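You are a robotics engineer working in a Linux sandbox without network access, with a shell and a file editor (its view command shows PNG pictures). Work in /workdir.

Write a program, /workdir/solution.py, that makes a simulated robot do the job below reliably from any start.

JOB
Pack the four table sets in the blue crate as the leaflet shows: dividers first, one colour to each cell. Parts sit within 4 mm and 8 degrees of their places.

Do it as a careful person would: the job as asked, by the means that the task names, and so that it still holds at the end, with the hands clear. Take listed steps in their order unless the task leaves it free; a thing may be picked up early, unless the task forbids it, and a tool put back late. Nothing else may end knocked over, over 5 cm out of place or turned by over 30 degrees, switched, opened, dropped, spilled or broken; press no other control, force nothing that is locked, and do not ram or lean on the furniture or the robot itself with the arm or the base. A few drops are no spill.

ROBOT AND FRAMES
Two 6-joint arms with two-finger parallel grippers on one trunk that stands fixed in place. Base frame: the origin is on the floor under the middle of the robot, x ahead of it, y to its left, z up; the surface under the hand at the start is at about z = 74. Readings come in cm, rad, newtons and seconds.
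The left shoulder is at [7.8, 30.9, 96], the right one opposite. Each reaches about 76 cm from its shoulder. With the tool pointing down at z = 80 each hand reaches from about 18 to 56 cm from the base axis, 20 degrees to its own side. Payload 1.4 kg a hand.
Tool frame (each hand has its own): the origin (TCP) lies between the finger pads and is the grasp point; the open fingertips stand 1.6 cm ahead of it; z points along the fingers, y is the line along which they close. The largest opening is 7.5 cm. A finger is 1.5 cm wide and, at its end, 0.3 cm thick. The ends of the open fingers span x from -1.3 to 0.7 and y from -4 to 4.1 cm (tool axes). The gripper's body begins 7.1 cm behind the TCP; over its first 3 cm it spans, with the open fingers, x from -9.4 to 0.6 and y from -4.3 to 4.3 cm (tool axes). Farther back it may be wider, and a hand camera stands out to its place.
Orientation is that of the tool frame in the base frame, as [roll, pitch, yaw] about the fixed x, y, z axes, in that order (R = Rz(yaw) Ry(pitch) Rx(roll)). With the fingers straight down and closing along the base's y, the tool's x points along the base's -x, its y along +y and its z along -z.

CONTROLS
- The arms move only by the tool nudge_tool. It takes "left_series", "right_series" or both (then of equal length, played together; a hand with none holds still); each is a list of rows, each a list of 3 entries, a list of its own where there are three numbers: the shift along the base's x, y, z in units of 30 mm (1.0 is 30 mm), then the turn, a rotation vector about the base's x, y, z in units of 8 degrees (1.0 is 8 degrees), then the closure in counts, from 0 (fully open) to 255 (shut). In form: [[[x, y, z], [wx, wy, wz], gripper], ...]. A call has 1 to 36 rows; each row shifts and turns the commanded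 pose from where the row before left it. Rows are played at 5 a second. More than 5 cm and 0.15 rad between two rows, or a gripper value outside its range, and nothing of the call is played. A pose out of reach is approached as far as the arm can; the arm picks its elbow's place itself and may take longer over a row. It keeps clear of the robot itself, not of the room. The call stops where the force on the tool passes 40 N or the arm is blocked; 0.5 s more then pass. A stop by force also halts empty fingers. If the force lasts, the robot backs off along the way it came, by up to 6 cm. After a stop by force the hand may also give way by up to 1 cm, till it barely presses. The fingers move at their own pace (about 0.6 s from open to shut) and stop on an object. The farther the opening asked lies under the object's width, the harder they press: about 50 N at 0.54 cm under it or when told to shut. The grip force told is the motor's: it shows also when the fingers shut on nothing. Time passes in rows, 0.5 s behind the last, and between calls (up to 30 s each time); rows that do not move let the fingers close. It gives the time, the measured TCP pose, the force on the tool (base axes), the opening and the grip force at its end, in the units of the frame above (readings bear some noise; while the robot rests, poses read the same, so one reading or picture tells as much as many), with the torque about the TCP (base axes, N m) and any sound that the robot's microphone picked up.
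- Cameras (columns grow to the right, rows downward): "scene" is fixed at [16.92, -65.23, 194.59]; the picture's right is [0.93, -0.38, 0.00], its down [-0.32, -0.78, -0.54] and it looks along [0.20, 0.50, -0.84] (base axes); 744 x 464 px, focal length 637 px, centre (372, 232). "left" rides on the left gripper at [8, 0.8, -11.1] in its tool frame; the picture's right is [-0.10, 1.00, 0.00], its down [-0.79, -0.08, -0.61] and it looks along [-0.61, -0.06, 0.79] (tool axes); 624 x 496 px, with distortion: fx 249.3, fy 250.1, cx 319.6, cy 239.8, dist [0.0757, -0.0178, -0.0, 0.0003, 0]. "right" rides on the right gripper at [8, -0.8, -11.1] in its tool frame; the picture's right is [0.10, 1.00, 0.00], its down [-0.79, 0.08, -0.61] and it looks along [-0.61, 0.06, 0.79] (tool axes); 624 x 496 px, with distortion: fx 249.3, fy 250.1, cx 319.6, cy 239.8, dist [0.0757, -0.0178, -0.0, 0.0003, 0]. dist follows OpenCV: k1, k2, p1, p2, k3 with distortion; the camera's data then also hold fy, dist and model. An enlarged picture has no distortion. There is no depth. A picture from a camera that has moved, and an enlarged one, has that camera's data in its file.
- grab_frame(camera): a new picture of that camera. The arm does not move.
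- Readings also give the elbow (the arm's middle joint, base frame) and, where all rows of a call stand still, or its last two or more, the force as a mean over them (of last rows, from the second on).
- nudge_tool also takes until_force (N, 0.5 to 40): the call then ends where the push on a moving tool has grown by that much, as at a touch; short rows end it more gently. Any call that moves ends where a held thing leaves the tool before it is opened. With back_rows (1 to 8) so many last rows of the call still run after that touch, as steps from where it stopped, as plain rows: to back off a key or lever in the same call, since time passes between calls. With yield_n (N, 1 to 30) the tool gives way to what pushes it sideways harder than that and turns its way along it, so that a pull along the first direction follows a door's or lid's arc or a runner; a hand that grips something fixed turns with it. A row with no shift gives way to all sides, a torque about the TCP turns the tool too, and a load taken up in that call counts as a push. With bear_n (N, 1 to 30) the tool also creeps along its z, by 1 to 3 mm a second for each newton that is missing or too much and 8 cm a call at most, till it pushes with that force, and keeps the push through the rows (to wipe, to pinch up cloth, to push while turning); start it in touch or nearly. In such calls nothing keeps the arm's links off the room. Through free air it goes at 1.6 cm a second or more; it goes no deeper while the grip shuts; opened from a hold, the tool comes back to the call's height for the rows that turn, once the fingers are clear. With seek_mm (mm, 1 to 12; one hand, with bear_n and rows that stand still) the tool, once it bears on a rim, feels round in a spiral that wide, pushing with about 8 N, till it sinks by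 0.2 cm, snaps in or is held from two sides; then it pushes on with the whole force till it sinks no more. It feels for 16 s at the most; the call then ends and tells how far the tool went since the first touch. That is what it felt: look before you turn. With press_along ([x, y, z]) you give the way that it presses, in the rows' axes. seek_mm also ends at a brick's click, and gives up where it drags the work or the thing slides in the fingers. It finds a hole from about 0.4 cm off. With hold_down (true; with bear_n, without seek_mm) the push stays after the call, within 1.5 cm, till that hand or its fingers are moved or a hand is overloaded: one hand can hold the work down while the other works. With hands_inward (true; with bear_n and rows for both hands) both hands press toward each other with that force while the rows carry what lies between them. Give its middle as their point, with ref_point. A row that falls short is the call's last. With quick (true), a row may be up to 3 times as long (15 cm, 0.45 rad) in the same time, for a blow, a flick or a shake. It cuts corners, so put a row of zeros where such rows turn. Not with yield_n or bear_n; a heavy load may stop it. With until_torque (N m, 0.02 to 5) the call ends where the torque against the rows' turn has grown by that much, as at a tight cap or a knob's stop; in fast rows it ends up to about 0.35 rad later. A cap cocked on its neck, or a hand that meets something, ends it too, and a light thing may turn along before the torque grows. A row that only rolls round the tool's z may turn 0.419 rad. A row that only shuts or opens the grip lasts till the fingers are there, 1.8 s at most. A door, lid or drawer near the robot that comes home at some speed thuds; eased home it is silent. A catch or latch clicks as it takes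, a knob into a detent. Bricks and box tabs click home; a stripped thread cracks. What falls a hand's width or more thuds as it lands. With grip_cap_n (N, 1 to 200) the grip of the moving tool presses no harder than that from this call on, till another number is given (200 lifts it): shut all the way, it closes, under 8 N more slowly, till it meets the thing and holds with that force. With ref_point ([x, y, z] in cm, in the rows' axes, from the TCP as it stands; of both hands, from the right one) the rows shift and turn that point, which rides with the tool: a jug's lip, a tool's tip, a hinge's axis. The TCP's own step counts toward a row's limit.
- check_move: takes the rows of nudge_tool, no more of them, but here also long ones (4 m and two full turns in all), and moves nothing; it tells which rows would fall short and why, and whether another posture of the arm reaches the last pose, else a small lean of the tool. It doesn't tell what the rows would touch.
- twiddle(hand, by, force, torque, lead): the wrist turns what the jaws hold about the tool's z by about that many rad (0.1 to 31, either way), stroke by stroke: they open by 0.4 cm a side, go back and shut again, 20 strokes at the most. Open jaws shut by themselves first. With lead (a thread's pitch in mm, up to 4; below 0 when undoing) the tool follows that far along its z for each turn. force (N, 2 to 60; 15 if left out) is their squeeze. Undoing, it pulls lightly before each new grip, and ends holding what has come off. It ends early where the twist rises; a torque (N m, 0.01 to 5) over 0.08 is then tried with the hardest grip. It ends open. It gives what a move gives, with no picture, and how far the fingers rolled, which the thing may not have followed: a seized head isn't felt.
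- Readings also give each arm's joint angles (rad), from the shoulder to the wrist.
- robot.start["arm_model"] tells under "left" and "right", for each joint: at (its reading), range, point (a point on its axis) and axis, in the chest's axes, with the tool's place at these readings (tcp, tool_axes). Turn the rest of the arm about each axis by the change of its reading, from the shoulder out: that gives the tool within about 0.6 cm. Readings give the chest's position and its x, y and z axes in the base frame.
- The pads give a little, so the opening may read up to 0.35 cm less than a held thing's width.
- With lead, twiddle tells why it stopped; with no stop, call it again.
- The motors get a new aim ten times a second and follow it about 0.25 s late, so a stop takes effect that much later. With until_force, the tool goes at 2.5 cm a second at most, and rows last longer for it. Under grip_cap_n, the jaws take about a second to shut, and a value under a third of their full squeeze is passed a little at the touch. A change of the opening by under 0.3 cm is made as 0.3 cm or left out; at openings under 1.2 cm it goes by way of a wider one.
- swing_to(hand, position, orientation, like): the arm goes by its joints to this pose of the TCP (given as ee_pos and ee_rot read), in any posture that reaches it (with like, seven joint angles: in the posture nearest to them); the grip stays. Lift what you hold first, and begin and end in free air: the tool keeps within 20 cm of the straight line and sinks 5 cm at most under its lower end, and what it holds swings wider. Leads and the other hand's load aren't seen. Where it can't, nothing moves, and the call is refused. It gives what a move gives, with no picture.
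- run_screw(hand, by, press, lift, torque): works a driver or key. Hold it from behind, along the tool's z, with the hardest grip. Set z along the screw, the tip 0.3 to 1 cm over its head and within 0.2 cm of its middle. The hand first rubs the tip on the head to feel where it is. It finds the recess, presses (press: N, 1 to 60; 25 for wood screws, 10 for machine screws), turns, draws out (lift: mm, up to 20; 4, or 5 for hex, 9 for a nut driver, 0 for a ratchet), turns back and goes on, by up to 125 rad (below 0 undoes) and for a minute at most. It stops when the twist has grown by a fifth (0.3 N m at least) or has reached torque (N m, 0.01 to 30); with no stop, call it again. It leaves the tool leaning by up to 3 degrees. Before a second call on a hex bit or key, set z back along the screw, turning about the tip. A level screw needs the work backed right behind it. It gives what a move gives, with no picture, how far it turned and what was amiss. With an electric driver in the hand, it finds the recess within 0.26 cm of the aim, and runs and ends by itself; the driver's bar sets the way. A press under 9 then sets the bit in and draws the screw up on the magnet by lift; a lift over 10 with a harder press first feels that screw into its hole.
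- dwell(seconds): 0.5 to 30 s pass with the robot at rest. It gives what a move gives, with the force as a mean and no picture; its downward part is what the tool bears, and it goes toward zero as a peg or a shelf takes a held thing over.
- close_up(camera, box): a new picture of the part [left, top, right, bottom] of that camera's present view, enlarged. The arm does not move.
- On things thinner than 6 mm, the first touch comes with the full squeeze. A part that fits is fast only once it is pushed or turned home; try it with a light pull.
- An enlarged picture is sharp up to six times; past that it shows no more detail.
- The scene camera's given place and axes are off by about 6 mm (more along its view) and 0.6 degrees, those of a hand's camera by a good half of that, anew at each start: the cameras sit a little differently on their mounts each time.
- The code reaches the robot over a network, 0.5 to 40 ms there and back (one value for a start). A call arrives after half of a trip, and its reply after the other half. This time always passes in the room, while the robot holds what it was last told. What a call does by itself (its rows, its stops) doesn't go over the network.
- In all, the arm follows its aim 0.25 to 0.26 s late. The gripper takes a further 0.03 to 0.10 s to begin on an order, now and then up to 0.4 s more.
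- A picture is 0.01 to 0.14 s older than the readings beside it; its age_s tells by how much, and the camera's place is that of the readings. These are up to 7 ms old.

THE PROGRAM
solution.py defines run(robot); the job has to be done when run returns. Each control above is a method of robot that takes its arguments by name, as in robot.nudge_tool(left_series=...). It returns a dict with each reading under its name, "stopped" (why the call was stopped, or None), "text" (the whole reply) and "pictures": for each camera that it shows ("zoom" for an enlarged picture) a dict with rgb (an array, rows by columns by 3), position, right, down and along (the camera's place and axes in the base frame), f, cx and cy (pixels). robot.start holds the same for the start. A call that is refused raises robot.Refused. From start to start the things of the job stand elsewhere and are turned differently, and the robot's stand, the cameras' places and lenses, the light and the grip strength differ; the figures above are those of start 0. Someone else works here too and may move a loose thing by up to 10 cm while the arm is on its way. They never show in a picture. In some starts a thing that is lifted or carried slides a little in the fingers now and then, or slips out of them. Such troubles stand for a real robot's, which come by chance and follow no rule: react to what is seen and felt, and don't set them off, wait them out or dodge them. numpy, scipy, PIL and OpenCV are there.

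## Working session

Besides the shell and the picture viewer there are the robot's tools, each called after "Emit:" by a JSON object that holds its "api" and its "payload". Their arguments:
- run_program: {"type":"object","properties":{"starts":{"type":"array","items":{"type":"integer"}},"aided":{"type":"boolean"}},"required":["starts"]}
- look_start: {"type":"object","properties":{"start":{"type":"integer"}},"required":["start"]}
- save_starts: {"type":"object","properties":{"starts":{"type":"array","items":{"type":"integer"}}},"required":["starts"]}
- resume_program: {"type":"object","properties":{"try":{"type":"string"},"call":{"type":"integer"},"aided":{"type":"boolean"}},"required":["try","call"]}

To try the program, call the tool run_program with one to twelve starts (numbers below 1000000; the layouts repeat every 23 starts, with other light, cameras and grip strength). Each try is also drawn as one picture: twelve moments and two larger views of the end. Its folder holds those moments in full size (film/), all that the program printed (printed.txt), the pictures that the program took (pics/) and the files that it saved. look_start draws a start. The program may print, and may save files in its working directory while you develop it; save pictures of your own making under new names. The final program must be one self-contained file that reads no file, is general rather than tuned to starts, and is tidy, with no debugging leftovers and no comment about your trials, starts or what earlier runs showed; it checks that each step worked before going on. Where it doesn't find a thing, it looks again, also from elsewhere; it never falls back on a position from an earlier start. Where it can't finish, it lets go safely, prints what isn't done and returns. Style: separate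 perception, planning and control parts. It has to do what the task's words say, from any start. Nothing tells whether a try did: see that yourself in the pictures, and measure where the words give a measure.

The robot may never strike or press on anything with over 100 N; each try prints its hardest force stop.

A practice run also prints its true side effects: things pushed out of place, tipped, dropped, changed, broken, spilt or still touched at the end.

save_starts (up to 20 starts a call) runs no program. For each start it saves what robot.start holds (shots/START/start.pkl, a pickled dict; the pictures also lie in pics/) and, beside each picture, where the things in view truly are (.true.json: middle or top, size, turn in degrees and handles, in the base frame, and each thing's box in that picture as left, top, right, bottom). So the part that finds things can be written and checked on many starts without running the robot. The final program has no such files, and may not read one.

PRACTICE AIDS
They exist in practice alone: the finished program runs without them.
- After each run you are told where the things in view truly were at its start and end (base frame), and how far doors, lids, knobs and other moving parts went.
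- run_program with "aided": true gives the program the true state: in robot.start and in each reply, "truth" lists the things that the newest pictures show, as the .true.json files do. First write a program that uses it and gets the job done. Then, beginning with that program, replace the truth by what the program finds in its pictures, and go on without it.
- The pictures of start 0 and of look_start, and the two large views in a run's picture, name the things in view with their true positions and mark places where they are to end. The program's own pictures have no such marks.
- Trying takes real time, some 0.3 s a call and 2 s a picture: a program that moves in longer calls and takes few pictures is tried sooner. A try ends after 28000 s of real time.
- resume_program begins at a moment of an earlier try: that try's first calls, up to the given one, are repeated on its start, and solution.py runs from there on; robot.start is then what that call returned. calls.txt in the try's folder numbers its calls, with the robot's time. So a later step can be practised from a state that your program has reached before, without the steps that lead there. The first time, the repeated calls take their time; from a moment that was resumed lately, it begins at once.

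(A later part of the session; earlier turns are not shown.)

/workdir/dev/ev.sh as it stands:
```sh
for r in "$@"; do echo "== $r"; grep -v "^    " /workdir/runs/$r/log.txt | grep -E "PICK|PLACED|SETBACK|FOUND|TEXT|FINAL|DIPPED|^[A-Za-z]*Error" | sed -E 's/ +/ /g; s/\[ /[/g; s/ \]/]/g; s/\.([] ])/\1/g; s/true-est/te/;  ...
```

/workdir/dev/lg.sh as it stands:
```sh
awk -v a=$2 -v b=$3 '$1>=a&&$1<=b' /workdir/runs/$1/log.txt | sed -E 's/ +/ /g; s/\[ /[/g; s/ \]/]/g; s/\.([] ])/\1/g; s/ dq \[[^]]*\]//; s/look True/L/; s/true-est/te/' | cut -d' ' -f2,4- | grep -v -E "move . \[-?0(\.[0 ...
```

```bash
cd /workdir && sh dev/ev.sh 023_start106; sh dev/lg.sh 023_start106 85 125
```

```text
== 023_start106
43 FOUND 11 {('dish', 'green'): 2, ('dish', 'white'): 2, ('cup', 'green'): 2, ('cup', 'white'): 2}
51 FOUND 11 {('dish', 'green'): 2, ('dish', 'white'): 2, ('cup', 'green'): 2, ('cup', 'white'): 2}
59 FOUND 11 {('dish', 'green'): 2, ('dish', 'white'): 2, ('cup', 'green'): 2, ('cup', 'white'): 2}
66 FOUND 11 {('dish', 'green'): 2, ('dish', 'white'): 2, ('cup', 'green'): 2, ('cup', 'white'): 2}
67 PICK ydiv2 r c2.3 off-2.7 tilt35 lean-7 elbow0.87 | 108 PLACED ydiv2 [-3.4 -7.5 -12.5] tilt4.9 misfit3.62 te [1.3 7.9 12.6] tilt0/5
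109 PICK ydiv2 l c0.3 off-3.2 tilt8 lean-2 elbow1.13 | 115 SETBACK the left hand has met something
118 PICK rdiv9 r c7.4 off-5.4 tilt35 lean-15 elbow0.80 | 185 PLACED rdiv9 [-0.3 -0.2 0.1] tilt1.0 misfit0.19 te [0.6 0.4 -0.1] tilt0/0
193 FOUND 11 {('dish', 'green'): 2, ('dish', 'white'): 2, ('cup', 'green'): 2, ('cup', 'white'): 2}
201 FOUND 15 {('dish', 'green'): 1, ('dish', 'white'): 2, ('cup', 'white'): 1}
208 FOUND 15 {('dish', 'green'): 1, ('dish', 'white'): 2, ('cup', 'white'): 1}
209 PICK gdis12 l c0.0 off-0.5 tilt33 lean-33 elbow1.58 | 214 SETBACK the green dish is not where it was
224 FOUND 18 {('dish', 'white'): 1}
231 FOUND 19 {}
232 PICK wdis17 l c0.1 off-0.5 tilt33 lean-33 elbow1.30 | 285 SETBACK the white dish is not where it was
295 FOUND 18 {('dish', 'white'): 1}
302 FOUND 18 {('dish', 'white'): 1}
309 FOUND 18 {('dish', 'white'): 1}
316 FOUND 18 {('dish', 'white'): 1}
324 FOUND 18 {('dish', 'white'): 1}
325 PICK gdis14 l c0.2 off-0.5 tilt33 lean-33 elbow1.27 | 350 PLACED gdis14 [-4 -0.5 -0.1] tilt0.3 misfit1.00 te [0.7 0.3 0.5] tilt1/1
358 FOUND 18 {('dish', 'white'): 1}
365 FOUND 18 {('dish', 'white'): 1}
373 FOUND 18 {('dish', 'white'): 1}
381 FOUND 18 {('dish', 'white'): 1}
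382 PICK wdis18 l c0.1 off-0.5 tilt33 lean-33 elbow1.54 | 433 PLACED wdis18 [0.1 -1.3 14.9] tilt3.3 misfit3.73 te [1 -0.1 -0.5] tilt3/3
441 FOUND 18 {('dish', 'white'): 1}
448 FOUND 18 {('dish', 'white'): 1}
455 FOUND 18 {('dish', 'white'): 1}
463 FOUND 18 {('dish', 'white'): 1}
471 FOUND 18 {('dish', 'white'): 1}
472 PICK wdis18 r c0.6 off-0.5 tilt33 lean-35 elbow1.27 | 486 SETBACK the right hand has met something
496 FOUND 18 {('dish', 'white'): 1}
503 FOUND 18 {('dish', 'white'): 1}
510 FOUND 18 {('dish', 'white'): 1}
518 FOUND 18 {('dish', 'white'): 1}
526 FOUND 18 {('dish', 'white'): 1}
527 PICK wdis18 r c0.1 off-0.5 tilt33 lean-37 elbow1.29 | 530 SETBACK the right hand has met something
too setbacks
88 move r [-0.24 -0.18 -1.53] miss [-1.1 -0.1 -2.3] F [-5 -4 2] 0.2
91 L s:106/106,77/79 l:77/105,93/121 r:89/98,40/48 | d [-0.4 0 -0.7 -0 0.7 -0] te [-0.8 3 11] tilt 4/2 [-0 12.67 0.29 -0.07 -12.71 -0.69]
100 move r [-0.2 -0.15 -1.1] miss [-0.1 -0.9 -6.2] F [-2 -1 1] 0.2
101 move r [-0.05 0.75 -2.69] miss [-0.2 -1.4 -3.6] F [-10 -8 1] 0.2
104 L s:108/108,31/32 l:76/120,29/42 r:83/92,34/38 | d [-0.4 0 -0.8 -0 0.5 -0] te [-0.7 4.4 12.2] tilt 1/2 [0.08 12.22 -5.43 0.01 -13.18 -5]
105 grip 1.8 -> 1.79 0.1
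106 move r [0.06 -0.1 4.53] miss [4.1 -1.1 8.8] F [-3 -2 -4] 1.79
108 L l:94/135,57/62 r:92/97,108/109 | d [-7.5 3 -12.5 4.7 1.5 0.1] te [1.3 7.9 12.6] tilt 0/5 [-0.34 11.94 -5.79 -0.27 -13.45 -5.11]
108 PLACED ydiv2 [-3.4 -7.5 -12.5] tilt 4.9 misfit 3.62 te [1.3 7.9 12.6] tilt 0/5
109 move r [-11.16 -28.07 17.52] miss [0.4 -0.6 0.2] F [7 1 2] 7.49
109 PICK ydiv2 left cost 0.3 [49.64 9.91 73.04] off -3.2 tilt 8 lean -2 elbow 1.13
110 move l [13.55 -8.71 -24.42] miss [1.1 -2.8 -0.7] F [-10 4 1] 2.26
111 look False l:0/68,15/118 | d [0 0 0 0 0 0] te [1.3 7.9 12.6] tilt 1/5 [-0.34 11.94 -5.79 -0.27 -13.45 -5.11]
114 L s:84/88,48/48 l:0/68,16/110 r:99/105,100/101 | d [6.4 -2.6 11.9 -5.7 -1.3 -0.2] te [-0.1 1.8 1] tilt 1/1 [0.07 12.62 -4.36 0.03 -12.78 -4.25]
115 move l [-0.85 0.73 -1.96] miss [13 -3.5 8.2] F [2 -1 6] 2.26
115 SETBACK the left hand has met something
117 move l [-0.41 0.09 6.55] miss [1.8 -1.4 5.9] F [1 0 -3] 2.26
118 move l [-15.81 26.85 16.15] miss [-2 -0.2 0.7] F [4 4 2] 7.49
118 PICK rdiv9 right cost 7.4 [63.93 -20.46 74.44] off -5.4 tilt 35 lean -15 elbow 0.80
119 move r [25.42 -6.77 -18.71] miss [-0.4 -1.5 -1.7] F [-14 2 0] 2.46
120 L r:94/102,79/132 | d [-0.2 -0.3 -0 0.1 0.2 -0.1] te [-1.3 -4.5 0.1] tilt 0/0 
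121 move r [1.05 -0.34 -3.32] miss [0 -1.3 -2.2] F [-16 2 1] 2.46
123 L r:66/73,76/101 s:14/14,97/101 | d [-0.3 -0.2 0 0.2 -0.2 -0] te [-1.7 -0.2 0.1] tilt 0/0 
125 move r [-0.1 0 -0.34] miss [0.1 0.1 -3.9] F [-11 1 1] 2.46
```

View /workdir/runs/023_start106/film.png

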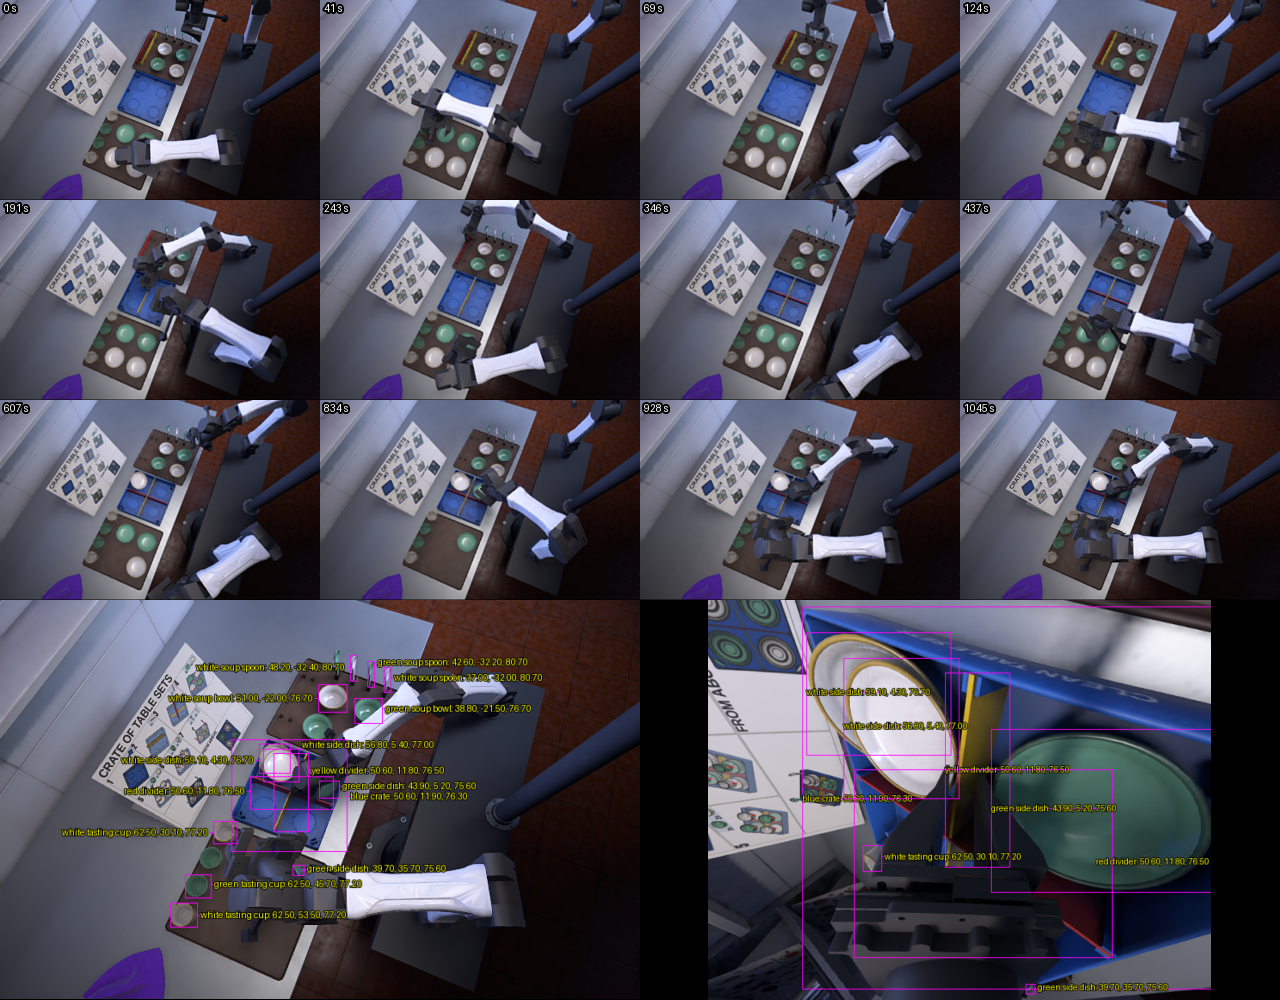

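```bash
cd /workdir && sh dev/lg.sh 023_start106 0 60; ls runs/023_start106/ov0[0-2]*
```

```text
4 move r [-0.18 -17.36 1.26] miss [0.4 1.6 -1.4] F [4 0 5] 7.49
6 move l [4.14 -23.15 2.46] miss [0.3 0.8 -1.9] F [4 -1 3] 7.49
8 move l [1.66 9.49 0.19] miss [0 -1 -0.2] F [0 -1 -3] 7.49
10 move r [-12.31 -14.8 0.18] miss [2.4 -5.2 2.7] F [3 -3 2] 7.49
11 move l [9.47 -9.33 -1.15] miss [0.9 0.8 -0.4] F [2 1 4] 7.49
12 look None l:29/159
13 move l [5.44 5.39 -7.54] miss [0.2 0.4 -1.3] F [-6 -2 -1] 7.49
14 look None l:81/125
15 move l [-10.12 -18.4 1.88] miss [0.1 -0.1 -3.6] F [6 -3 2] 7.49
16 look None l:47/160
17 look None s:133/137
18 move l [4.95 24.84 5.14] miss [0.3 0.9 -3.7] F [6 1 2] 7.49
19 look None l:59/71
20 move l [7.49 6.57 -3.03] miss [0.8 -0.4 -0.7] F [-8 1 -2] 7.49
21 look None l:4/66
22 move l [-16.37 8.37 4.71] miss [-0.3 -1 -0.7] F [6 2 3] 7.49
23 look None l:48/48
24 move l [16.03 -6.75 -11.23] miss [-0.4 -1.8 -0.3] F [-11 4 0] 7.49
25 look None l:0/0
26 look None s:17/22
27 move l [-31.08 13.77 12.19] miss [-0.6 -0.6 -0.3] F [4 4 5] 7.49
28 move r [31.89 49.84 -2.47] miss [-1.7 -1.2 -3.3] F [-13 -3 -4] 7.49
29 look None r:102/103
30 move r [0.01 0.39 0.82] miss [4.7 0.1 9] F [8 1 1] 7.49
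31 look None r:105/106
32 move r [-0.45 0.13 -0.7] miss [-0.4 -0.7 -3] F [11 1 2] 7.49
33 look None r:105/106
34 look None s:176/176
35 move r [-7.87 -13.72 -6.69] miss [-0.1 -0.1 -0.7] F [8 0 0] 7.49
36 look None r:67/67
37 move r [11.68 -2.67 1.51] miss [-1.4 0.9 -1.8] F [-7 -3 -2] 7.49
38 look None r:66/66
39 move r [-22.38 -0.57 5.84] miss [0.1 -0.5 -1.8] F [6 2 3] 7.49
40 look None r:70/70
41 move r [4.85 4.29 -1.75] miss [-0.7 -0.5 -1.9] F [4 4 2] 7.49
42 look None r:109/113
43 look None s:57/57
43 FOUND 11 gbow0 [51.5 -10.8 74.4] wbow1 [50.9 -22.6 74.4] ydiv2 [60.9 -20.8 74.4] wbow3 [39.3 -10.2 74.4] gbow4 [38.6 -22 74.4] gspo5 [53.3 -33.5 74.4] wspo6 [36.6 -32.6 74.4] wspo7 [47.6 
44 move r [8.12 -6.07 1.79] miss [-0.7 0.3 -0.8] F [-6 -1 -3] 7.49
45 look None r:41/41
47 move r [-5.56 -9.78 0.74] miss [-0.4 1.2 -2.7] F [3 -1 0] 7.49
48 look None r:0/0
49 move r [-0.12 -3.46 -2.46] miss [0.4 0.4 -0.9] F [0 1 3] 7.49
50 look None r:0/0
51 look None s:39/39
51 FOUND 11 MISSING {('dish', 'green'): 2, ('dish', 'white'): 2, ('cup', 'green'): 2, ('cup', 'white'): 2}
52 move r [-20.25 -17.97 4] miss [1 -0.3 -0.2] F [2 1 -5] 7.49
53 move l [26.16 -11.88 -1.63] miss [-1.4 0.5 -2.4] F [-7 0 -2] 7.49
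54 look None l:51/51
55 move l [-6.66 -9.61 -5.78] miss [-0.6 0.3 -1.4] F [1 2 3] 7.49
56 look None l:33/33
57 move l [-4.65 1.12 4.09] miss [-1.6 -0.3 -0.5] F [-1 -1 -3] 7.49
58 look None l:38/55
59 look None s:0/0
59 FOUND 11 MISSING {('dish', 'green'): 2, ('dish', 'white'): 2, ('cup', 'green'): 2, ('cup', 'white'): 2}
60 move l [18.29 -19.62 -2.85] miss [1.2 -0.4 1.1] F [-2 0 0] 7.49
runs/023_start106/ov012.jpg
runs/023_start106/ov014.jpg
runs/023_start106/ov016.jpg
runs/023_start106/ov017.jpg
runs/023_start106/ov019.jpg
runs/023_start106/ov021.jpg
runs/023_start106/ov023.jpg
runs/023_start106/ov025.jpg
runs/023_start106/ov026.jpg
runs/023_start106/ov029.jpg
```

```bash
cd /workdir && cat src/d_world.py
```

```text
# ------------------------------------------------------------------------------------------------------
# Tracking: one Kalman filter over the things, the cameras' mounts and the arms' errors
# ------------------------------------------------------------------------------------------------------

class Frame:
    """Something whose pose in its parent's axes is estimated. Without a parent it stands in the room."""

    def __init__(self, local=np.eye(4), parent=None):
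        self.local, self.parent = local, parent

    @property
    def pose(self):
        return self.local if self.parent is None else self.parent.pose @ self.local

    def own_sensitivity(self):
        return np.eye(6)

    def correct(self, change):
        self.local = self.local @ from_twist(change)


class Thing(Frame):
    def __init__(self, kind, colour, shape=None):
        super().__init__()
        self.kind, self.colour = kind, colour
        self.shape = shape or SHAPES.get(kind) or DIVIDERS[colour]
        self.round = isinstance(self.shape, Vessel)
        self.painted = self.round and colour == 'white'
        self.grasp = None

    @property
    def holder(self):
        return self.parent if isinstance(self.parent, Hand) else None

    @property
    def in_crate(self):
        return isinstance(self.parent, Thing)

    @property
    def upright(self):
        return tilt_of(self.pose) < 12 * DEG

    @property
    def middle(self):
        return apply(self.pose, self.shape.middle)

    @property
    def slack_pose(self):
        """The pose in which to take it. A spoon that leans in its pocket only comes out freely when plumb."""
        pose = self.pose
        if self.kind != 'spoon' or self.holder or not self.upright:
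            return pose
        return shift(*apply(pose, 1.5 * Z) - 1.5 * Z) @ turn('z', math.atan2(pose[1, 0], pose[0, 0]))

    def __str__(self):
        return f'{self.colour} {self.kind}'


class OpenJaws(Shape):
    """The open fingers, by which a hand's camera sees how it sits on its mount."""

    def __init__(self):
        super().__init__([solid.corners + sign * FULL_GAP / 2 * Y
                          for sign, finger in FINGERS.items() for solid in finger.solids])

    def outline(self, eye):
        outline = super().outline(eye)
        return Outline(*(column[(outline.points[:, ::2] > -4.2).all(axis=1)] for column in outline))


class Hand:
    """The true tool. Each joint is off its reading by an offset, its gearing, sag, play and a slow drift."""
    DEVIATIONS = np.array([[0.03] * 6, [0.005] * 6, [0, 0.002, 0.004, 0.012, 0.012, 0], [0.002] * 6, [0.002] * 6])

    def __init__(self, name):
        self.name, self.parent = name, Frame()
        self.errors = np.zeros(self.DEVIATIONS.shape)
        self.errors[3] = -0.0013
        self.reading, self.play, self.gap, self.grip_force = None, np.zeros(6), FULL_GAP, 0.0
        self.local = None

    @property
    def pose(self):
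        return self.parent.local @ self.local

    @property
    def empty(self):
        """Whether the fingers are shut on nothing."""
        return self.gap < 0.08

    def causes(self, q):
        return np.array([np.ones(6), q - (0, 0.5, 1.5, 1, 1.57, 0), gravity_torques(self.name, q) - (0, 9, 5, 0, 0, 0),
                         self.play, np.ones(6)])

    def excess(self, q):
        """How far the true joints lie beyond their readings."""
        return (self.errors * self.causes(q)).sum(axis=0)

    def correct(self, change=0.0):
        self.errors = self.errors + np.resize(change, self.errors.shape)
        self.local = tool_at(self.name, self.reading + self.excess(self.reading))

    def own_sensitivity(self):
        return np.tile(tool_jacobian(self.name, self.reading), len(self.errors)) * self.causes(self.reading).ravel()

    def rates(self, point):
        """How a point that rides with the tool moves through the room for a turn of each joint."""
        return self.pose[:3, :3] @ adjoint(shift(*-point))[:3] @ tool_jacobian(self.name, self.reading)

    def reading_for(self, pose):
        """The joint readings at which the tool truly has a pose."""
        q = joints_for(self.name, inverse(self.parent.local) @ pose)
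        return q - self.excess(q - self.errors[0])

    def head(self, tool, gap, fingers=FINGERS):
        """The two fingers, the palm and the camera for a pose of the tool, as (pose, shape) pairs."""
        return ([(tool @ shift(y=sign * gap / 2), shape) for sign, shape in fingers.items()]
                + [(tool, PALM), (tool, HAND_CAMERA[self.name])])

    def bodies(self, q, gap, fingers=FINGERS):
        """The arm's head and its three links at the readings q."""
        *links, tool = (self.parent.local @ frame for frame in link_frames(self.name, q + self.excess(q)))
        return self.head(tool, gap, fingers) + list(zip(links, ARM_LINKS))


class Tracker:
    MODEL_ERROR = spread_of(0.025, 0.002)

    def __init__(self):
        self.blocks, self.covariance = {}, np.zeros((0, 0))

    def restart(self, frame, spread):
        """Forgets what was known of a frame's errors."""
        if frame not in self.blocks:
            self.blocks[frame] = slice(len(self.covariance), len(self.covariance) + len(spread))
            self.covariance = np.pad(self.covariance, (0, len(spread)))
        self.covariance[self.blocks[frame]] = self.covariance[:, self.blocks[frame]] = 0
        self.loosen(frame, spread)

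    def loosen(self, frame, spread):
        self.covariance[self.blocks[frame], self.blocks[frame]] += spread

    def leave_behind(self, frame):
        """A frame that stays where another one is now, and takes over all that is known of that place."""
        place = Frame(frame.local, frame.parent)
        self.blocks[place] = self.blocks.pop(frame)
        return place

    def save(self):
        return self.covariance.copy(), [(frame, dict(vars(frame))) for frame in self.blocks]

    def restore(self, saved):
        self.covariance = saved[0].copy()
        for frame, state in saved[1]:
            vars(frame).update(state)

    def drift(self, hand, travel):
        """Lets a hand's drift wander as its joints travel."""
        kept = math.exp(-travel / 0.6)
        rows = np.arange(self.blocks[hand].stop - 6, self.blocks[hand].stop)
        self.covariance[rows] *= kept
        self.covariance[:, rows] *= kept
        self.covariance[rows, rows] += (1 - kept ** 2) * Hand.DEVIATIONS[-1] ** 2

    def sensitivity(self, frame):
        if frame.parent is None:
            matrix = np.zeros((6, len(self.covariance)))
        else:
            matrix = adjoint(inverse(frame.local)) @ self.sensitivity(frame.parent)
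        matrix[:, self.blocks[frame]] += frame.own_sensitivity()
        return matrix

    def relation(self, origin, frame):
        """A frame's pose in another's axes, its spread, and its sensitivity to the filter's state."""
        pose = inverse(origin.pose) @ frame.pose
        matrix = self.sensitivity(frame) - adjoint(inverse(pose)) @ self.sensitivity(origin)
        return pose, matrix @ self.covariance @ matrix.T + self.MODEL_ERROR, matrix

    def absorb(self, camera, thing, sighting):
        """Corrects all frames by a sighting; after a large correction, once more from there."""
        for _ in range(2):
            pose, spread, matrix = self.relation(camera, thing)
            damping = np.linalg.inv(np.eye(6) + sighting.information @ spread)
            lever = self.covariance @ matrix.T
            change = lever @ damping @ (sighting.information @ twist_between(pose, sighting.pose) + sighting.pull)
            for frame, block in self.blocks.items():
                frame.correct(change[block])
            if np.linalg.norm(matrix[:3] @ change) < 1.0:
                break
        self.covariance -= lever @ damping @ sighting.information @ lever.T
        self.covariance = (self.covariance + self.covariance.T) / 2


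class World:
    """What is known of the robot and of the things on the table."""
    GOOD, SURPRISE = 0.55, 30

    def __init__(self, start):
        self.tracker, self.things, self.crate = Tracker(), [], None
        self.hands = {name: Hand(name) for name in HANDS}
        for hand in self.hands.values():
            self.tracker.restart(hand.parent, spread_of(0.2, (0.008, 0.008, 0.001), shift(*arm_base(hand.name))))
            self.tracker.restart(hand, np.diag(Hand.DEVIATIONS.ravel() ** 2))
        self.read(start)
        self.cameras = {}
        for name, picture in start['pictures'].items():
            pose, hand = shift(*picture['position']), self.hands.get(name)
            axes = np.column_stack([picture[axis] for axis in ('right', 'down', 'along')])
            pose[:3, :3] = Rotation.from_matrix(axes).as_matrix()
            self.cameras[name] = Frame(inverse(tool_at(name, hand.reading)) @ pose if hand else pose, hand)
            self.tracker.restart(self.cameras[name], spread_of((0.35, 0.35, 0.6), 0.007) if hand
                                 else spread_of((0.7, 0.7, 1.3), 0.012))
        self.trays = Frame(), Frame()
        for tray in self.trays:
            self.tracker.restart(tray, spread_of(0, 0))
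        self.jaws = {name: Thing('jaws', 'dark', OpenJaws()) for name in HANDS}
        for name, jaws in self.jaws.items():
            jaws.parent = self.hands[name]
            self.tracker.restart(jaws, spread_of(0.04, 0.005))

    def read(self, reply, commands=None):
        """Takes in the readings of a reply; the joints' commands tell on which side of their play they lie."""
        for name, hand in self.hands.items():
            pose = shift(*reply[f'{name}_ee_pos'])
            pose[:3, :3] = Rotation.from_euler('xyz', reply[f'{name}_ee_rot']).as_matrix()
            reading = np.delete(np.array(reply[f'{name}_joint angles'], float), 2)
            weights = np.repeat([1 / 0.01, 1 / 0.001], 3)
            rows = np.vstack([tool_jacobian(name, reading) * weights[:, None], np.eye(6) / 0.001])
            misfit = np.append(twist_between(tool_at(name, reading), pose) * weights, np.zeros(6))
            reading += np.linalg.lstsq(rows, misfit, rcond=None)[0]
            if commands:
                self.tracker.drift(hand, np.linalg.norm(reading - hand.reading))
                hand.play = np.clip((commands[hand] - reading) / (0.002, 0.01, 0.01, 0.008, 0.008, 0.008), -1, 1)
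            hand.reading = reading
            hand.gap, hand.grip_force = reply[f'{name}_finger_gap'], reply[f'{name}_finger_force']
            hand.correct()

    def put(self, thing, pose, spread, parent=None):
        """Believes a thing to be at a pose in the room from now on, and to move with a parent."""
        thing.parent, thing.local = parent, pose if parent is None else inverse(parent.pose) @ pose
        self.tracker.restart(thing, spread)
        if thing not in self.things:
            self.things.append(thing)

    def carrier_at(self, point):
        """What a thing that rests at a point moves with: the crate, or the tray on that side of it."""
        x, y, _ = apply(inverse(self.crate.pose), point)
        return self.crate if max(abs(x), abs(y)) < Crate.HALF else self.trays[int(y > 0)]

    def drag(self, carrier, point, vector, doubt):
        """Believes a tray or the crate to have been dragged at a point, by a vector give or take some doubt."""
        carrier.local = moved(carrier.local, vector)
        self.tracker.loosen(carrier, spread_of((doubt, doubt, 0), (0, 0, doubt / 20),
                                               inverse(carrier.local) @ shift(*point)))

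    def unsettle(self):
        """Trusts what is known a little less, as is fitting after a surprise."""
        for hand in self.hands.values():
            self.tracker.loosen(hand, np.diag((Hand.DEVIATIONS.ravel() / 8) ** 2))
        for carrier, side in zip((*self.trays, self.crate), (-1, 1, 0)) if self.crate else ():
            self.drag(carrier, self.crate.middle + 32 * side * Y, 0 * Z, 0.3)

    def of_kind(self, kind, colour=None):
        return [thing for thing in self.things if thing.kind == kind and colour in (None, thing.colour)]

    def missing(self, wanted):
        """What is not known of the wanted numbers for each kind and colour."""
        return wanted - Counter((thing.kind, thing.colour) for thing in self.things)

    def load_of(self, hand):
        return next((thing for thing in self.things if thing.parent is hand), None)

    def other(self, hand):
        return next(other for other in self.hands.values() if other is not hand)

    def view(self, camera, picture):
        """A picture that was taken just now."""
        bodies = [body for hand in self.hands.values() for body in hand.bodies(hand.reading, hand.gap, FINGER_COVERS)
                  if body[1] is not HAND_CAMERA.get(camera)]
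        pose = self.cameras[camera].pose
        return View(camera, picture, pose, triangles_from(pose, bodies + [(np.eye(4), TRUNK)]))

    def blockers(self, view, thing, pose):
        """The triangles that may hide a thing at a pose, both in a camera's axes."""
        middle, bodies = apply(pose, thing.shape.middle), []
        for other in self.things:
            centre = apply(inverse(view.pose) @ other.pose, other.shape.middle)
            nearest = middle * np.clip(centre @ middle / (middle @ middle), 0, 1)
            if other is not thing and np.linalg.norm(centre - nearest) < other.shape.radius + thing.shape.radius:
                bodies.append((other.pose, other.shape))
        return np.concatenate([view.robot, triangles_from(view.pose, bodies)])

    def see_jaws(self, view):
        """Corrects a hand camera's mount by the open fingers in its picture."""
        jaws = self.jaws[view.camera]
        expected, spread, _ = self.tracker.relation(self.cameras[view.camera], jaws)
        sighting = fit_outline(view, jaws, expected, spread, np.zeros((0, 3, 3)))
        if sighting and sighting.quality > self.GOOD:
            self.tracker.absorb(self.cameras[view.camera], jaws, sighting)
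            view.pose = self.cameras[view.camera].pose

    def fit(self, view, thing, expected, spread):
        """Fits a thing near a pose in the camera's axes. None if too little of it shows."""
        if not view.contains(apply(expected, thing.shape.cloud[::10])).any():
            return None
        blockers = self.blockers(view, thing, expected)
        sighting = fit_outline(view, thing, expected, spread, blockers)
        if sighting and sighting.quality < 0.8 and np.trace(spread[:3, :3]) > 0.6:
            search = ColourSearch(view, thing, expected[2, 3], view.mask_of(view.robot))
            second = fit_outline(view, thing, expected, spread, blockers, search.near(expected, spread))
            if second and second.quality * second.count > sighting.quality * sighting.count:
                return second
        return sighting

    def take_in(self, view, thing):
        """Corrects all estimates by a thing in a picture, if it shows there about where it is expected."""
        view.pose = self.cameras[view.camera].pose
        sighting = self.fit(view, thing, *self.tracker.relation(self.cameras[view.camera], thing)[:2])
        if sighting and sighting.quality > self.GOOD and sighting.surprise < self.SURPRISE:
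            self.tracker.absorb(self.cameras[view.camera], thing, sighting)
            view.pose = self.cameras[view.camera].pose
        return sighting

    def agreement(self, views, thing):
        """How many points of a thing's outline lie on edges, and how many should show, as it is now believed to be."""
        matched = shown = 0
        for view in views:
            view.pose = self.cameras[view.camera].pose
            sighting = self.fit(view, thing, inverse(view.pose) @ thing.pose, 3 * Tracker.MODEL_ERROR)
            if sighting:
                matched += sighting.count * sighting.quality * ramp(sighting.surprise, 40, 10)
                shown += sighting.count
        return matched, shown

    def observe(self, views, thing):
        """Updates by a thing in pictures of one moment. It may have moved a little, if that fits better.

        True if it was found, False if not, None if no picture shows its place."""
        if thing.holder:
            slack = held_spread(thing, thing.local)
            creep = slack / 100
        else:
            spin, wobble = SPIN_DOUBT[thing.kind], TIP_DOUBT[thing.kind]
            rise, tip = (0.4, 0.08) if thing.in_crate or not thing.upright else (0.05, wobble)
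            slack = resting_spread(thing.pose, 0.5, spin, rise, tip)
            creep = resting_spread(thing.pose, 0.05, spin / 10, 0, wobble / 3)
        before, best = self.tracker.save(), (-math.inf,)
        for share, first in itertools.product((0, 1), range(len(views))):
            self.tracker.restore(before)
            self.tracker.loosen(thing, slack if share else creep)
            for view in views[first:] + views[:first]:
                self.take_in(view, thing)
            matched, shown = self.agreement(views, thing)
            score = matched - 0.4 * shown - share * (0.05 * shown + 5)
            if score > best[0]:
                best = score, self.tracker.save(), matched > self.GOOD * shown if shown else None
            if matched >= 0.85 * shown:
                break
        self.tracker.restore(best[1])
        return best[2]

    def candidates(self, view, thing, rests, yaws):
        """Poses in the room at which a picture may show a thing resting, apart from the other known things."""
        known = [(other.pose, other.shape) for other in self.things if other not in (thing, self.crate)]
        hidden = view.mask_of(np.concatenate([view.robot, triangles_from(view.pose, known)]))
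        search = ColourSearch(view, thing, 1.15 * (view.pose[2, 3] - TRAY_Z - 4), hidden)
        for rest in rests:
            spread = resting_spread(rest, 0.5, SPIN_DOUBT[thing.kind], 0.1, 0.02)
            for pose in search.resting(view.pose, rest, yaws):
                sighting = fit_outline(view, thing, pose, spread, self.blockers(view, thing, pose))
                if sighting and sighting.quality > self.GOOD:
                    yield come_to_rest(view.pose @ sighting.pose, rest, view.pose[:3, 3])

    def support(self, views, thing, pose):
        """How well several pictures agree that a thing rests near a pose, and the pose that they agree on."""
        spread = resting_spread(pose, 0.35, SPIN_DOUBT[thing.kind], 0.25, 0.025)
        information = np.linalg.inv(resting_spread(pose, 1.0, SPIN_DOUBT[thing.kind]))
        pull, votes = np.zeros(6), []
        for view in views:
            sighting = self.fit(view, thing, inverse(view.pose) @ pose, spread)
            if sighting is None:
                continue
            shown = sighting.count / len(thing.shape.outline(inverse(sighting.pose)[:3, 3]).points)
            filled = colour_fill(view, thing, sighting.pose, self.blockers(view, thing, sighting.pose))
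            votes.append(shown * max(-0.3, min(sighting.quality - 0.015 * sighting.surprise, filled + 0.2) - 0.5))
            if votes[-1] > 0:
                weight = np.linalg.solve(np.eye(6) + sighting.information @ spread, sighting.information)
                information += weight
                pull += weight @ twist_between(pose, view.pose @ sighting.pose)
        return sum(votes) - 0.7 * max(votes + [0]), pose @ from_twist(np.linalg.solve(information, pull))

    def discover(self, views, wanted):
        """Adds things that several pictures show standing; wanted gives the number for each kind and colour."""
        found = []
        for (kind, colour), number in wanted.items():
            if len(self.of_kind(kind, colour)) < number:
                sample = Thing(kind, colour)
                poses = [pose for view in views
                         for pose in self.candidates(view, sample, [shift(z=TRAY_Z)], STANDING_YAWS[kind])]
                found += [(*self.support(views, sample, pose), Thing(kind, colour))
                          for pose in apart(np.array(poses), 0.7, 20)]
        for score, pose, thing in sorted(found, key=lambda entry: -entry[0]):
            if (score > 0.2 and len(self.of_kind(thing.kind, thing.colour)) < wanted[thing.kind, thing.colour]
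                    and not any(overlap(thing, pose, other) for other in self.things)):
                spread = resting_spread(pose, 0.4, SPIN_DOUBT[thing.kind], 0.05, TIP_DOUBT[thing.kind])
                self.put(thing, pose, spread, self.carrier_at(pose[:3, 3]))

    def discover_crate(self, view):
        """Finds the crate in a picture, turned as little as can be from how it was believed to stand."""
        crate = self.crate or Thing('crate', 'blue')
        search = ColourSearch(view, crate, view.pose[2, 3] - TABLE_Z, view.mask_of(view.robot))
        for pose in search.resting(view.pose, shift(z=TABLE_Z), STANDING_YAWS['crate']):
            sighting = self.fit(view, crate, pose, spread_of(2.0, 0.06))
            if sighting and sighting.quality * sighting.count > 90:
                pose = come_to_rest(view.pose @ sighting.pose, shift(z=TABLE_Z), view.pose[:3, 3])
                pose = max((pose @ turn('z', quarter * 90 * DEG) for quarter in range(4)),
                           key=lambda turned: turned[:3, 0] @ crate.pose[:3, 0])
                self.crate = crate
                self.put(crate, pose, resting_spread(pose, 3.0, 0.05, 0.05))
                return self.observe([view], crate)
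        return False


STANDING_YAWS = {'crate': (-45 * DEG, 45 * DEG), 'divider': (65 * DEG, 115 * DEG), 'spoon': (-10 * DEG, 10 * DEG),
                 'dish': (0, 0), 'bowl': (0, 0), 'cup': (0, 0)}
SPIN_DOUBT = {'crate': 0.03, 'divider': 0.03, 'spoon': 0.1, 'dish': 0.002, 'bowl': 0.002, 'cup': 0.002}
TIP_DOUBT = {'crate': 0.001, 'divider': 0.03, 'spoon': 0.05, 'dish': 0.003, 'bowl': 0.003, 'cup': 0.003}
# How a part that is let go settles off its aim: sideways, about the vertical, in height and in tilt.
SETTLING = {'divider': (0.04, 0.003, 0.02, 0.002), 'spoon': (0.06, 0.08, 0.02, 0.03), 'dish': (0.2, 0, 0.02, 0.002),
            'bowl': (0.2, 0, 0.03, 0.005), 'cup': (0.2, 0, 0.04, 0.015)}


def held_spread(thing, local):
    """How a thing may sit otherwise between the fingers. A flat one can only slide and turn along their pads."""
    side, twist = {'divider': (0.015, 0.002), 'spoon': (0.08, 0.03)}.get(thing.kind, (0.15, 0.08))
    return spread_of((0.4, side, 0.4), (twist, 0.08, min(twist, 0.04)), inverse(local) @ shift(z=0.7))


def triangles_from(camera, bodies):
    """The triangles of (pose, shape) pairs in a camera's axes."""
    return np.concatenate([np.zeros((0, 3, 3))]
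                          + [apply(inverse(camera) @ pose, shape.triangles) for pose, shape in bodies])


def come_to_rest(pose, rest, eye):
    """A seen pose, given the tilt of a resting pose and slid along its line of sight to that one's height."""
    ray, spin = pose[:3, 3] - eye, pose @ inverse(rest)
    x, y, _ = eye + ray * (rest[2, 3] - eye[2]) / ray[2]
    return shift(x, y) @ turn('z', math.atan2(spin[1, 0], spin[0, 0])) @ rest


def overlap(thing, pose, other):
    """Whether a thing at a pose would stand where another one is."""
    def covers(shape, frame, point):
        return (abs(apply(inverse(frame), point)[:2]) < shape.corners[:, :2].max(axis=0) + 1.0).all()
    return covers(other.shape, other.pose, pose[:3, 3]) or covers(thing.shape, pose, other.pose[:3, 3])
```

```bash
cd /workdir && cat src/c_perception.py
```

```text
# ======================================================================================================
# PERCEPTION
# ======================================================================================================

RANDOM = np.random.default_rng(1)
PROFILE_STEP = 0.5


def colour_share(rgb, colour):
    """How surely pixels have a colour, from 0 to 1."""
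    red, green, blue = np.moveaxis(rgb + 10, -1, 0)
    if colour == 'green':
        return np.minimum(ramp(red / green, 0.93, 0.84), ramp(blue / green, 1.15, 1.04))
    if colour == 'blue':
        return np.minimum.reduce([ramp(red / blue, 0.72, 0.6), ramp(red / green, 0.9, 0.82),
                                  ramp(green / blue, 0.9, 0.8)])
    if colour == 'yellow':
        return np.minimum.reduce([ramp(blue / green, 0.7, 0.55), ramp(green / red, 0.58, 0.68),
                                  ramp(green / red, 1.1, 1.0)])
    if colour == 'red':
        return np.minimum(ramp(green / red, 0.6, 0.48), ramp(blue / red, 0.7, 0.55))
    grey = np.minimum.reduce([ramp(red / green, 1.24, 1.14), ramp(red / green, 0.8, 0.88),
                              ramp(blue / green, 0.7, 0.8)])
    if colour == 'white':
        return np.minimum.reduce([grey, ramp(blue / green, 1.45, 1.3), ramp(green, 35, 55)])
    return ramp(green, 130, 100)


def brightness(rgb):
    return rgb.mean(axis=-1) + 25


def ochre(rgb):
    return (rgb[..., 1] - rgb[..., 2]) / brightness(rgb)


class View:
    """A picture without distortion, with its camera's name and pose, and the arms' triangles in its axes."""

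    def __init__(self, camera, picture, pose, robot):
        self.camera, self.pose, self.robot = camera, pose, robot
        self.rgb = np.asarray(picture['rgb'], np.float32)
        self.focal = picture['f']
        self.centre = np.array([picture['cx'], picture['cy']], float)
        self.size = np.array(self.rgb.shape[1::-1])

    def project(self, points):
        return points[..., :2] / np.maximum(points[..., 2:], 0.5) * self.focal + self.centre

    def rays(self, pixels):
        return np.column_stack([(pixels - self.centre) / self.focal, np.ones(len(pixels))])

    def contains(self, points, margin=4):
        pixels = self.project(points)
        return (points[..., 2] > 2) & ((pixels > margin) & (pixels < self.size - 1 - margin)).all(axis=-1)

    @staticmethod
    def sample(image, pixels):
        pixels = np.clip(pixels, -1e4, 1e4).astype(np.float32)
        return cv2.remap(image, pixels, None, cv2.INTER_LINEAR, borderMode=cv2.BORDER_REPLICATE)

    def mask_of(self, triangles):
        """The pixels that triangles cover."""
        mask = np.zeros(self.rgb.shape[:2], np.uint8)
        for triangle in self.project(triangles[(triangles[..., 2] > 0.5).all(axis=1)]):
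            cv2.fillConvexPoly(mask, triangle.round().astype(np.int32), 1)
        return cv2.dilate(mask, np.ones((3, 3), np.uint8)) > 0

    def likeness(self, thing, distance):
        """For each pixel, how well it could show the thing's telling colour. The crate's covers what is in it."""
        smooth = cv2.GaussianBlur(self.rgb, (0, 0), 0.7)

        def disc(width):
            return cv2.getStructuringElement(cv2.MORPH_ELLIPSE, (int(width * self.focal / distance) + 2 | 1,) * 2)

        if thing.kind == 'crate':
            return cv2.morphologyEx(colour_share(smooth, thing.colour), cv2.MORPH_CLOSE, np.ones_like(disc(9)))
        if thing.colour != 'white':
            return colour_share(smooth, thing.colour)
        if thing.painted:
            ridges = ramp(cv2.morphologyEx(ochre(smooth), cv2.MORPH_TOPHAT, disc(0.9)), 0.04, 0.1)
            return cv2.dilate(ridges * ramp(smooth[..., 0] - smooth[..., 1], 0, 8), disc(0.3))
        light = np.log(brightness(smooth))
        return colour_share(smooth, 'white') * ramp(cv2.morphologyEx(light, cv2.MORPH_TOPHAT, disc(6)), 0.05, 0.25)


# ------------------------------------------------------------------------------------------------------
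# Fitting an outline to the edges in a picture
# ------------------------------------------------------------------------------------------------------

class Profiles:
    """The colours along the normals of an outline's points, and what they tell of edges; scale is in pixels per cm."""

    def __init__(self, view, pixels, across, scale, offsets):
        places = pixels[:, None] + offsets[:, None] * across[:, None]
        along = (across[:, ::-1] * (-1, 1) * np.maximum(0.16 * scale, 1.2)[:, None])[:, None]
        rgb = sum(view.sample(view.rgb, places + k * along) for k in np.linspace(-1, 1, 5)) / 5
        self.offsets, self.bead = offsets, BEAD_RADIUS * scale
        self.rgb = gaussian_filter1d(rgb, 1.0, axis=1)
        self.slope = gaussian_filter1d(rgb, 1.4, axis=1, order=1) / PROFILE_STEP / brightness(rgb)[..., None]

    def beside(self, values, distance):
        steps = np.rint(np.reshape(distance, (-1, 1)) / PROFILE_STEP).astype(int)
        return np.take_along_axis(values, np.clip(np.arange(len(self.offsets)) + steps, 0, len(self.offsets) - 1), 1)

    def sides(self, colour):
        """How surely a colour lies just inside and just outside of each offset."""
        share = colour_share(self.rgb, colour)
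        return self.beside(share, -2), self.beside(share, 2.5)

    def edges(self, thing, shaded):
        """Gives, per offset, how well an edge of a thing there fits, and that edge's exact offset."""
        if thing.round:
            strength, match = self.painted_bead() if thing.painted else self.plain_bead(thing.colour)
        elif thing.kind == 'spoon':
            strength, match = self.glazed_edge(thing.colour)
        else:
            strength, match = np.where(shaded[:, None], self.step_into_shade(thing.colour), self.border(thing.colour))
        before, after = self.beside(strength, -PROFILE_STEP), self.beside(strength, PROFILE_STEP)
        peaks = (strength > before) & (strength > after)
        fractions = peaks * (after - before) / np.maximum(4 * strength - 2 * (before + after), 1e-9)
        return peaks * match * strength / (strength + 0.04), self.offsets + PROFILE_STEP * fractions

    def border(self, colour):
        inside, outside = self.sides(colour)
        match = inside * (1 - (0.45 if colour == 'dark' else 1.0) * outside)
        if colour in DIVIDERS:
            # Over the crate, a divider's glossy side takes on so much blue that only the crate's own blue tells its end.
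            inside, outside = self.sides('blue')
            match = np.maximum(match, 0.8 * outside * (1 - inside))
        return np.linalg.norm(self.slope, axis=2), match

    def step_into_shade(self, colour):
        return np.maximum(-self.slope.sum(axis=2) / 1.7, 0), np.maximum(*self.sides(colour))

    def glazed_edge(self, colour):
        """Glaze mirrors its surroundings, so any clear edge may be the one."""
        inside, outside = self.sides(colour)
        return np.maximum(np.linalg.norm(self.slope, axis=2) - 0.035, 0), 0.65 + 0.35 * (inside - 0.6 * outside)

    def painted_bead(self):
        tint = ochre(self.rgb)
        core = sum(self.beside(tint, k * self.bead) for k in np.linspace(-1, 1, 7)) / 7
        flanks = self.beside(tint, -self.bead - 2), self.beside(tint, self.bead + 2)
        return np.maximum(core - sum(flanks) / 2, 0), ramp(core - np.maximum(*flanks), 0.01, 0.06)

    def plain_bead(self, colour):
        """Two edges that run on side by side, next to the vessel's smooth inside, which may lie in deep shade."""
        contrast = np.linalg.norm(gaussian_filter1d(self.slope, 0.8, axis=0), axis=2)
        both = np.sqrt(self.beside(contrast, -self.bead) * self.beside(contrast, self.bead))
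        unrest = (self.beside(contrast, -2 * self.bead - 2) + self.beside(contrast, -3 * self.bead - 3)) / 2
        glaze = np.maximum(colour_share(self.rgb, colour), 0.6 * ramp(brightness(self.rgb), 50, 40))
        return np.maximum(both - unrest - 0.05, 0), self.beside(glaze, -self.bead - 2)


def vote(evidence, offsets, jacobian, spread, tolerance):
    """The twist, among random ones, that puts the most outline points near fitting edges."""
    root, best = np.linalg.cholesky(spread), np.zeros((1, 6))
    for width in (1.2, 0.5, 0.25):
        reach = max(1.0, tolerance * width) / PROFILE_STEP
        near = gaussian_filter1d(maximum_filter1d(evidence, int(2 * reach) | 1, axis=1), reach / 2, axis=1)
        trials = np.concatenate([best, np.resize(best, (500, 6)) + width * RANDOM.standard_normal((500, 6))])
        places = np.rint((trials @ root.T @ jacobian.T - offsets[0]) / PROFILE_STEP).astype(int)
        scores = near[np.arange(len(near)), np.clip(places, 0, len(offsets) - 1)].mean(axis=1)
        best = trials[np.argsort(0.004 * (trials ** 2).sum(axis=1) - scores)[:10]]
    return root @ best[0]


# A fitted pose in the camera's axes. The edges alone ask for the twist that solves information @ twist = pull.
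# Of count visible points the share quality lies on edges; surprise is the squared deviation from the expected pose.
Sighting = namedtuple('Sighting', 'pose information pull quality count surprise')


def visible_outline(view, thing, pose, blockers):
    outline = thing.shape.outline(inverse(pose)[:3, 3])
    points = apply(pose, outline.points)
    shown = view.contains(points)
    shown[shown] = ~behind(points[shown], blockers, 0.25)
    return Outline(*(column[shown] for column in outline))


def colour_fill(view, thing, pose, blockers):
    """The share of a thing's visible part that has its colour."""
    points = apply(pose, thing.shape.surface_points(48))
    points = points[view.contains(points) & ~behind(points, blockers, 0.25)]
    return colour_share(view.sample(view.rgb, view.project(points)[None]), thing.colour).mean() if len(points) else 0.5


def fit_outline(view, thing, expected, spread, blockers, start=None):
    """Fits a thing's pose near the expected one, whose twist has the covariance spread. None if too little shows."""
    prior = np.zeros((7, 7))
    prior[:6, :6], prior[6, 6] = np.linalg.inv(spread), 1.0
    pose, doubt = (expected, spread) if start is None else (start, spread / 9)
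    for step in range(5):
        points, normals, shaded = visible_outline(view, thing, pose, blockers)
        if len(points) < 14:
            return None
        seen, across = apply(pose, points), normals @ pose[:2, :3].T
        scale = view.focal / (seen[:, 2] * np.linalg.norm(across, axis=1))
        jacobian = scale[:, None] * np.column_stack([normals, np.cross(points, normals)])
        noise = np.hypot(0.5, 0.025 * scale)
        deviation = np.minimum(np.sqrt(((jacobian @ doubt) * jacobian).sum(axis=1) + 2 * noise ** 2), 16)
        reach = math.ceil(3 * deviation.max() + BEAD_RADIUS * scale.max() + 4)
        offsets = np.arange(-reach, reach + 0.1, PROFILE_STEP)
        evidence, exact = Profiles(view, view.project(seen), unit(across), scale, offsets).edges(thing, shaded)
        if step < 2 and np.median(deviation / noise) > 2.5:
            pose = pose @ from_twist(vote(evidence, offsets, jacobian, doubt, np.median(deviation) / 2))
            rough = jacobian / np.median(deviation)
            doubt = np.linalg.inv(np.linalg.inv(doubt) + 25 * rough.T @ rough / len(points))
            continue

        weighed = evidence * np.exp(-0.5 * (offsets / (1.5 * deviation[:, None])) ** 2)
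        chosen = np.arange(len(points)), weighed.argmax(axis=1)
        found, fitting = exact[chosen], ramp(evidence[chosen], 0.12, 0.35)
        # The seventh unknown lets the whole outline seem a little too wide or too narrow.
        design = np.column_stack([jacobian, np.hypot(0.25, 0.02 * scale)])
        so_far, change = np.append(twist_between(expected, pose), 0), np.zeros(7)
        for width in (deviation, (deviation + noise) / 2, noise, noise):
            weights = fitting / noise ** 2 / (1 + ((found - design @ change) / (2 * width)) ** 2) ** 2
            normal, pull = design.T * weights @ design, design.T @ (weights * found)
            change = np.linalg.solve(normal + prior, pull - prior @ so_far)
        quality = np.mean(fitting * (abs(found - design @ change) < 2.5 * noise))
        information = normal[:6, :6] - np.outer(normal[:6, 6], normal[:6, 6]) / (normal[6, 6] + 1)
        pull = pull[:6] - normal[:6, 6] * pull[6] / (normal[6, 6] + 1) - information @ change[:6]
        pose, doubt = pose @ from_twist(change[:6]), np.linalg.inv(prior[:6, :6] + information / 30)
        if step and abs(design[:, :6] @ change[:6]).max() < 0.3:
            break
    twist = twist_between(expected, pose)
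    return Sighting(pose, information, pull, quality, len(points), twist @ prior[:6, :6] @ twist)


# ------------------------------------------------------------------------------------------------------
# Searching a picture for a thing by its colour
# ------------------------------------------------------------------------------------------------------

def poses_from_twists(twists):
    poses = np.tile(np.eye(4), (len(twists), 1, 1))
    poses[:, :3, :3], poses[:, :3, 3] = Rotation.from_rotvec(twists[:, 3:]).as_matrix(), twists[:, :3]
    return poses


class ColourSearch:
    """Rates poses in the camera's axes: the thing's colour should fill its outline and end there."""

    def __init__(self, view, thing, distance, hidden):
        self.view, self.shape = view, thing.shape
        self.probes = self.shape.rim_points(28) if thing.painted else self.shape.surface_points(48)
        self.corners = self.shape.corners[ConvexHull(self.shape.corners).vertices]
        likeness = view.likeness(thing, distance)
        self.pixels = np.argwhere((likeness > 0.6) & ~hidden)[:, ::-1]
        self.map = cv2.GaussianBlur(np.where(hidden, 0.4, likeness).astype(np.float32), (0, 0), 1.0)
        self.map[[0, -1]] = self.map[:, [0, -1]] = 0.4

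    def scores(self, poses):
        axes, origins = poses[:, :3, :3], poses[:, None, :3, 3]
        rays = unit(axes @ self.shape.middle + origins[:, 0])
        sideways = unit(np.cross(rays[:, None], circle(14)))
        extremes = self.corners[(sideways @ axes @ self.corners.T).argmax(axis=2)]
        outside = extremes @ axes.transpose(0, 2, 1) + origins + 0.7 * sideways
        inside = self.probes @ axes.transpose(0, 2, 1) + origins
        filled, spilt = (self.view.sample(self.map, self.view.project(points)).mean(axis=1)
                         for points in (inside, outside))
        return filled - 0.6 * spilt

    def climb(self, poses, spread, rounds=6):
        """Improves each pose by ever smaller random twists. Gives the poses and their scores, the best first."""
        root, rows = np.linalg.cholesky(spread), np.arange(len(poses))
        for step in range(rounds):
            twists = 0.7 ** step * RANDOM.standard_normal((60, 6)) @ root.T
            twists[0] = 0
            trials = poses[:, None] @ poses_from_twists(twists)
            scores = self.scores(trials.reshape(-1, 4, 4)).reshape(len(poses), -1)
            poses = trials[rows, scores.argmax(axis=1)]
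        order = np.argsort(-scores.max(axis=1))
        return poses[order], scores.max(axis=1)[order]

    def near(self, expected, spread):
        """The best pose within the spread about an expected one."""
        poses = expected @ poses_from_twists(RANDOM.multivariate_normal(np.zeros(6), spread, 1000))
        return self.climb(poses[np.argsort(-self.scores(poses))[:10]], spread / 4)[0][0]

    def resting(self, camera, rest, yaws):
        """Likely poses of the thing on a level surface; rest is its pose there but for x, y and yaw."""
        if len(self.pixels) < 20:
            return []
        count = 4000
        rays = self.view.rays(RANDOM.choice(self.pixels, count)) @ camera[:3, :3].T
        poses = poses_from_twists(np.outer(RANDOM.uniform(*yaws, count), (0, 0, 0, 0, 0, 1))) @ rest
        probes = np.einsum('nij,nj->ni', poses[:, :3, :3], RANDOM.choice(self.probes, count)) + poses[:, :3, 3]
        depths = (probes[:, 2] - camera[2, 3]) / np.minimum(rays[:, 2], -0.05)
        poses[:, :2, 3] += (camera[:3, 3] + depths[:, None] * rays - probes)[:, :2]
        poses = inverse(camera) @ poses[on_table(poses[:, :3, 3]) & (unit(rays)[:, 2] < -0.4)]
        if not len(poses):
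            return []
        poses = apart(poses[np.argsort(-self.scores(poses))], 1.5, 12)
        spread = resting_spread(rest, 0.15 * self.shape.radius, min(0.12, (yaws[1] - yaws[0]) / 8))
        poses, scores = self.climb(poses, spread, 8)
        return apart(poses[scores > 0.5], 3.0, 5)


def on_table(points):
    return (points[..., 0] > 15) & (points[..., 0] < 75) & (abs(points[..., 1]) < 90)


def apart(poses, distance, count):
    """The first poses that keep a distance from each other."""
    chosen = []
    while len(poses) and len(chosen) < count:
        chosen.append(poses[0])
        poses = poses[np.linalg.norm(poses[:, :3, 3] - poses[0, :3, 3], axis=1) > distance]
    return np.array(chosen)


def spread_of(shifts, turns, about=np.eye(4)):
    """The covariance of a twist, from the deviations along and about the axes of the frame `about`."""
    root = adjoint(about) * np.concatenate([np.broadcast_to(shifts, 3), np.broadcast_to(turns, 3)])
    return root @ root.T + 1e-10 * np.eye(6)


def resting_spread(pose, slide, spin, rise=0.02, tip=0.002):
    """The spread of a thing that rests on a level surface."""
    return spread_of((slide, slide, rise), (tip, tip, spin), inverse(moved(pose, -pose[:3, 3])))


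def adjoint(pose):
    """Turns a twist of a frame into the twist of its parent that moves the frame alike."""
    matrix = np.zeros((6, 6))
    matrix[:3, :3] = matrix[3:, 3:] = pose[:3, :3]
    matrix[:3, 3:] = np.cross(pose[:3, 3], pose[:3, :3].T).T
    return matrix
```

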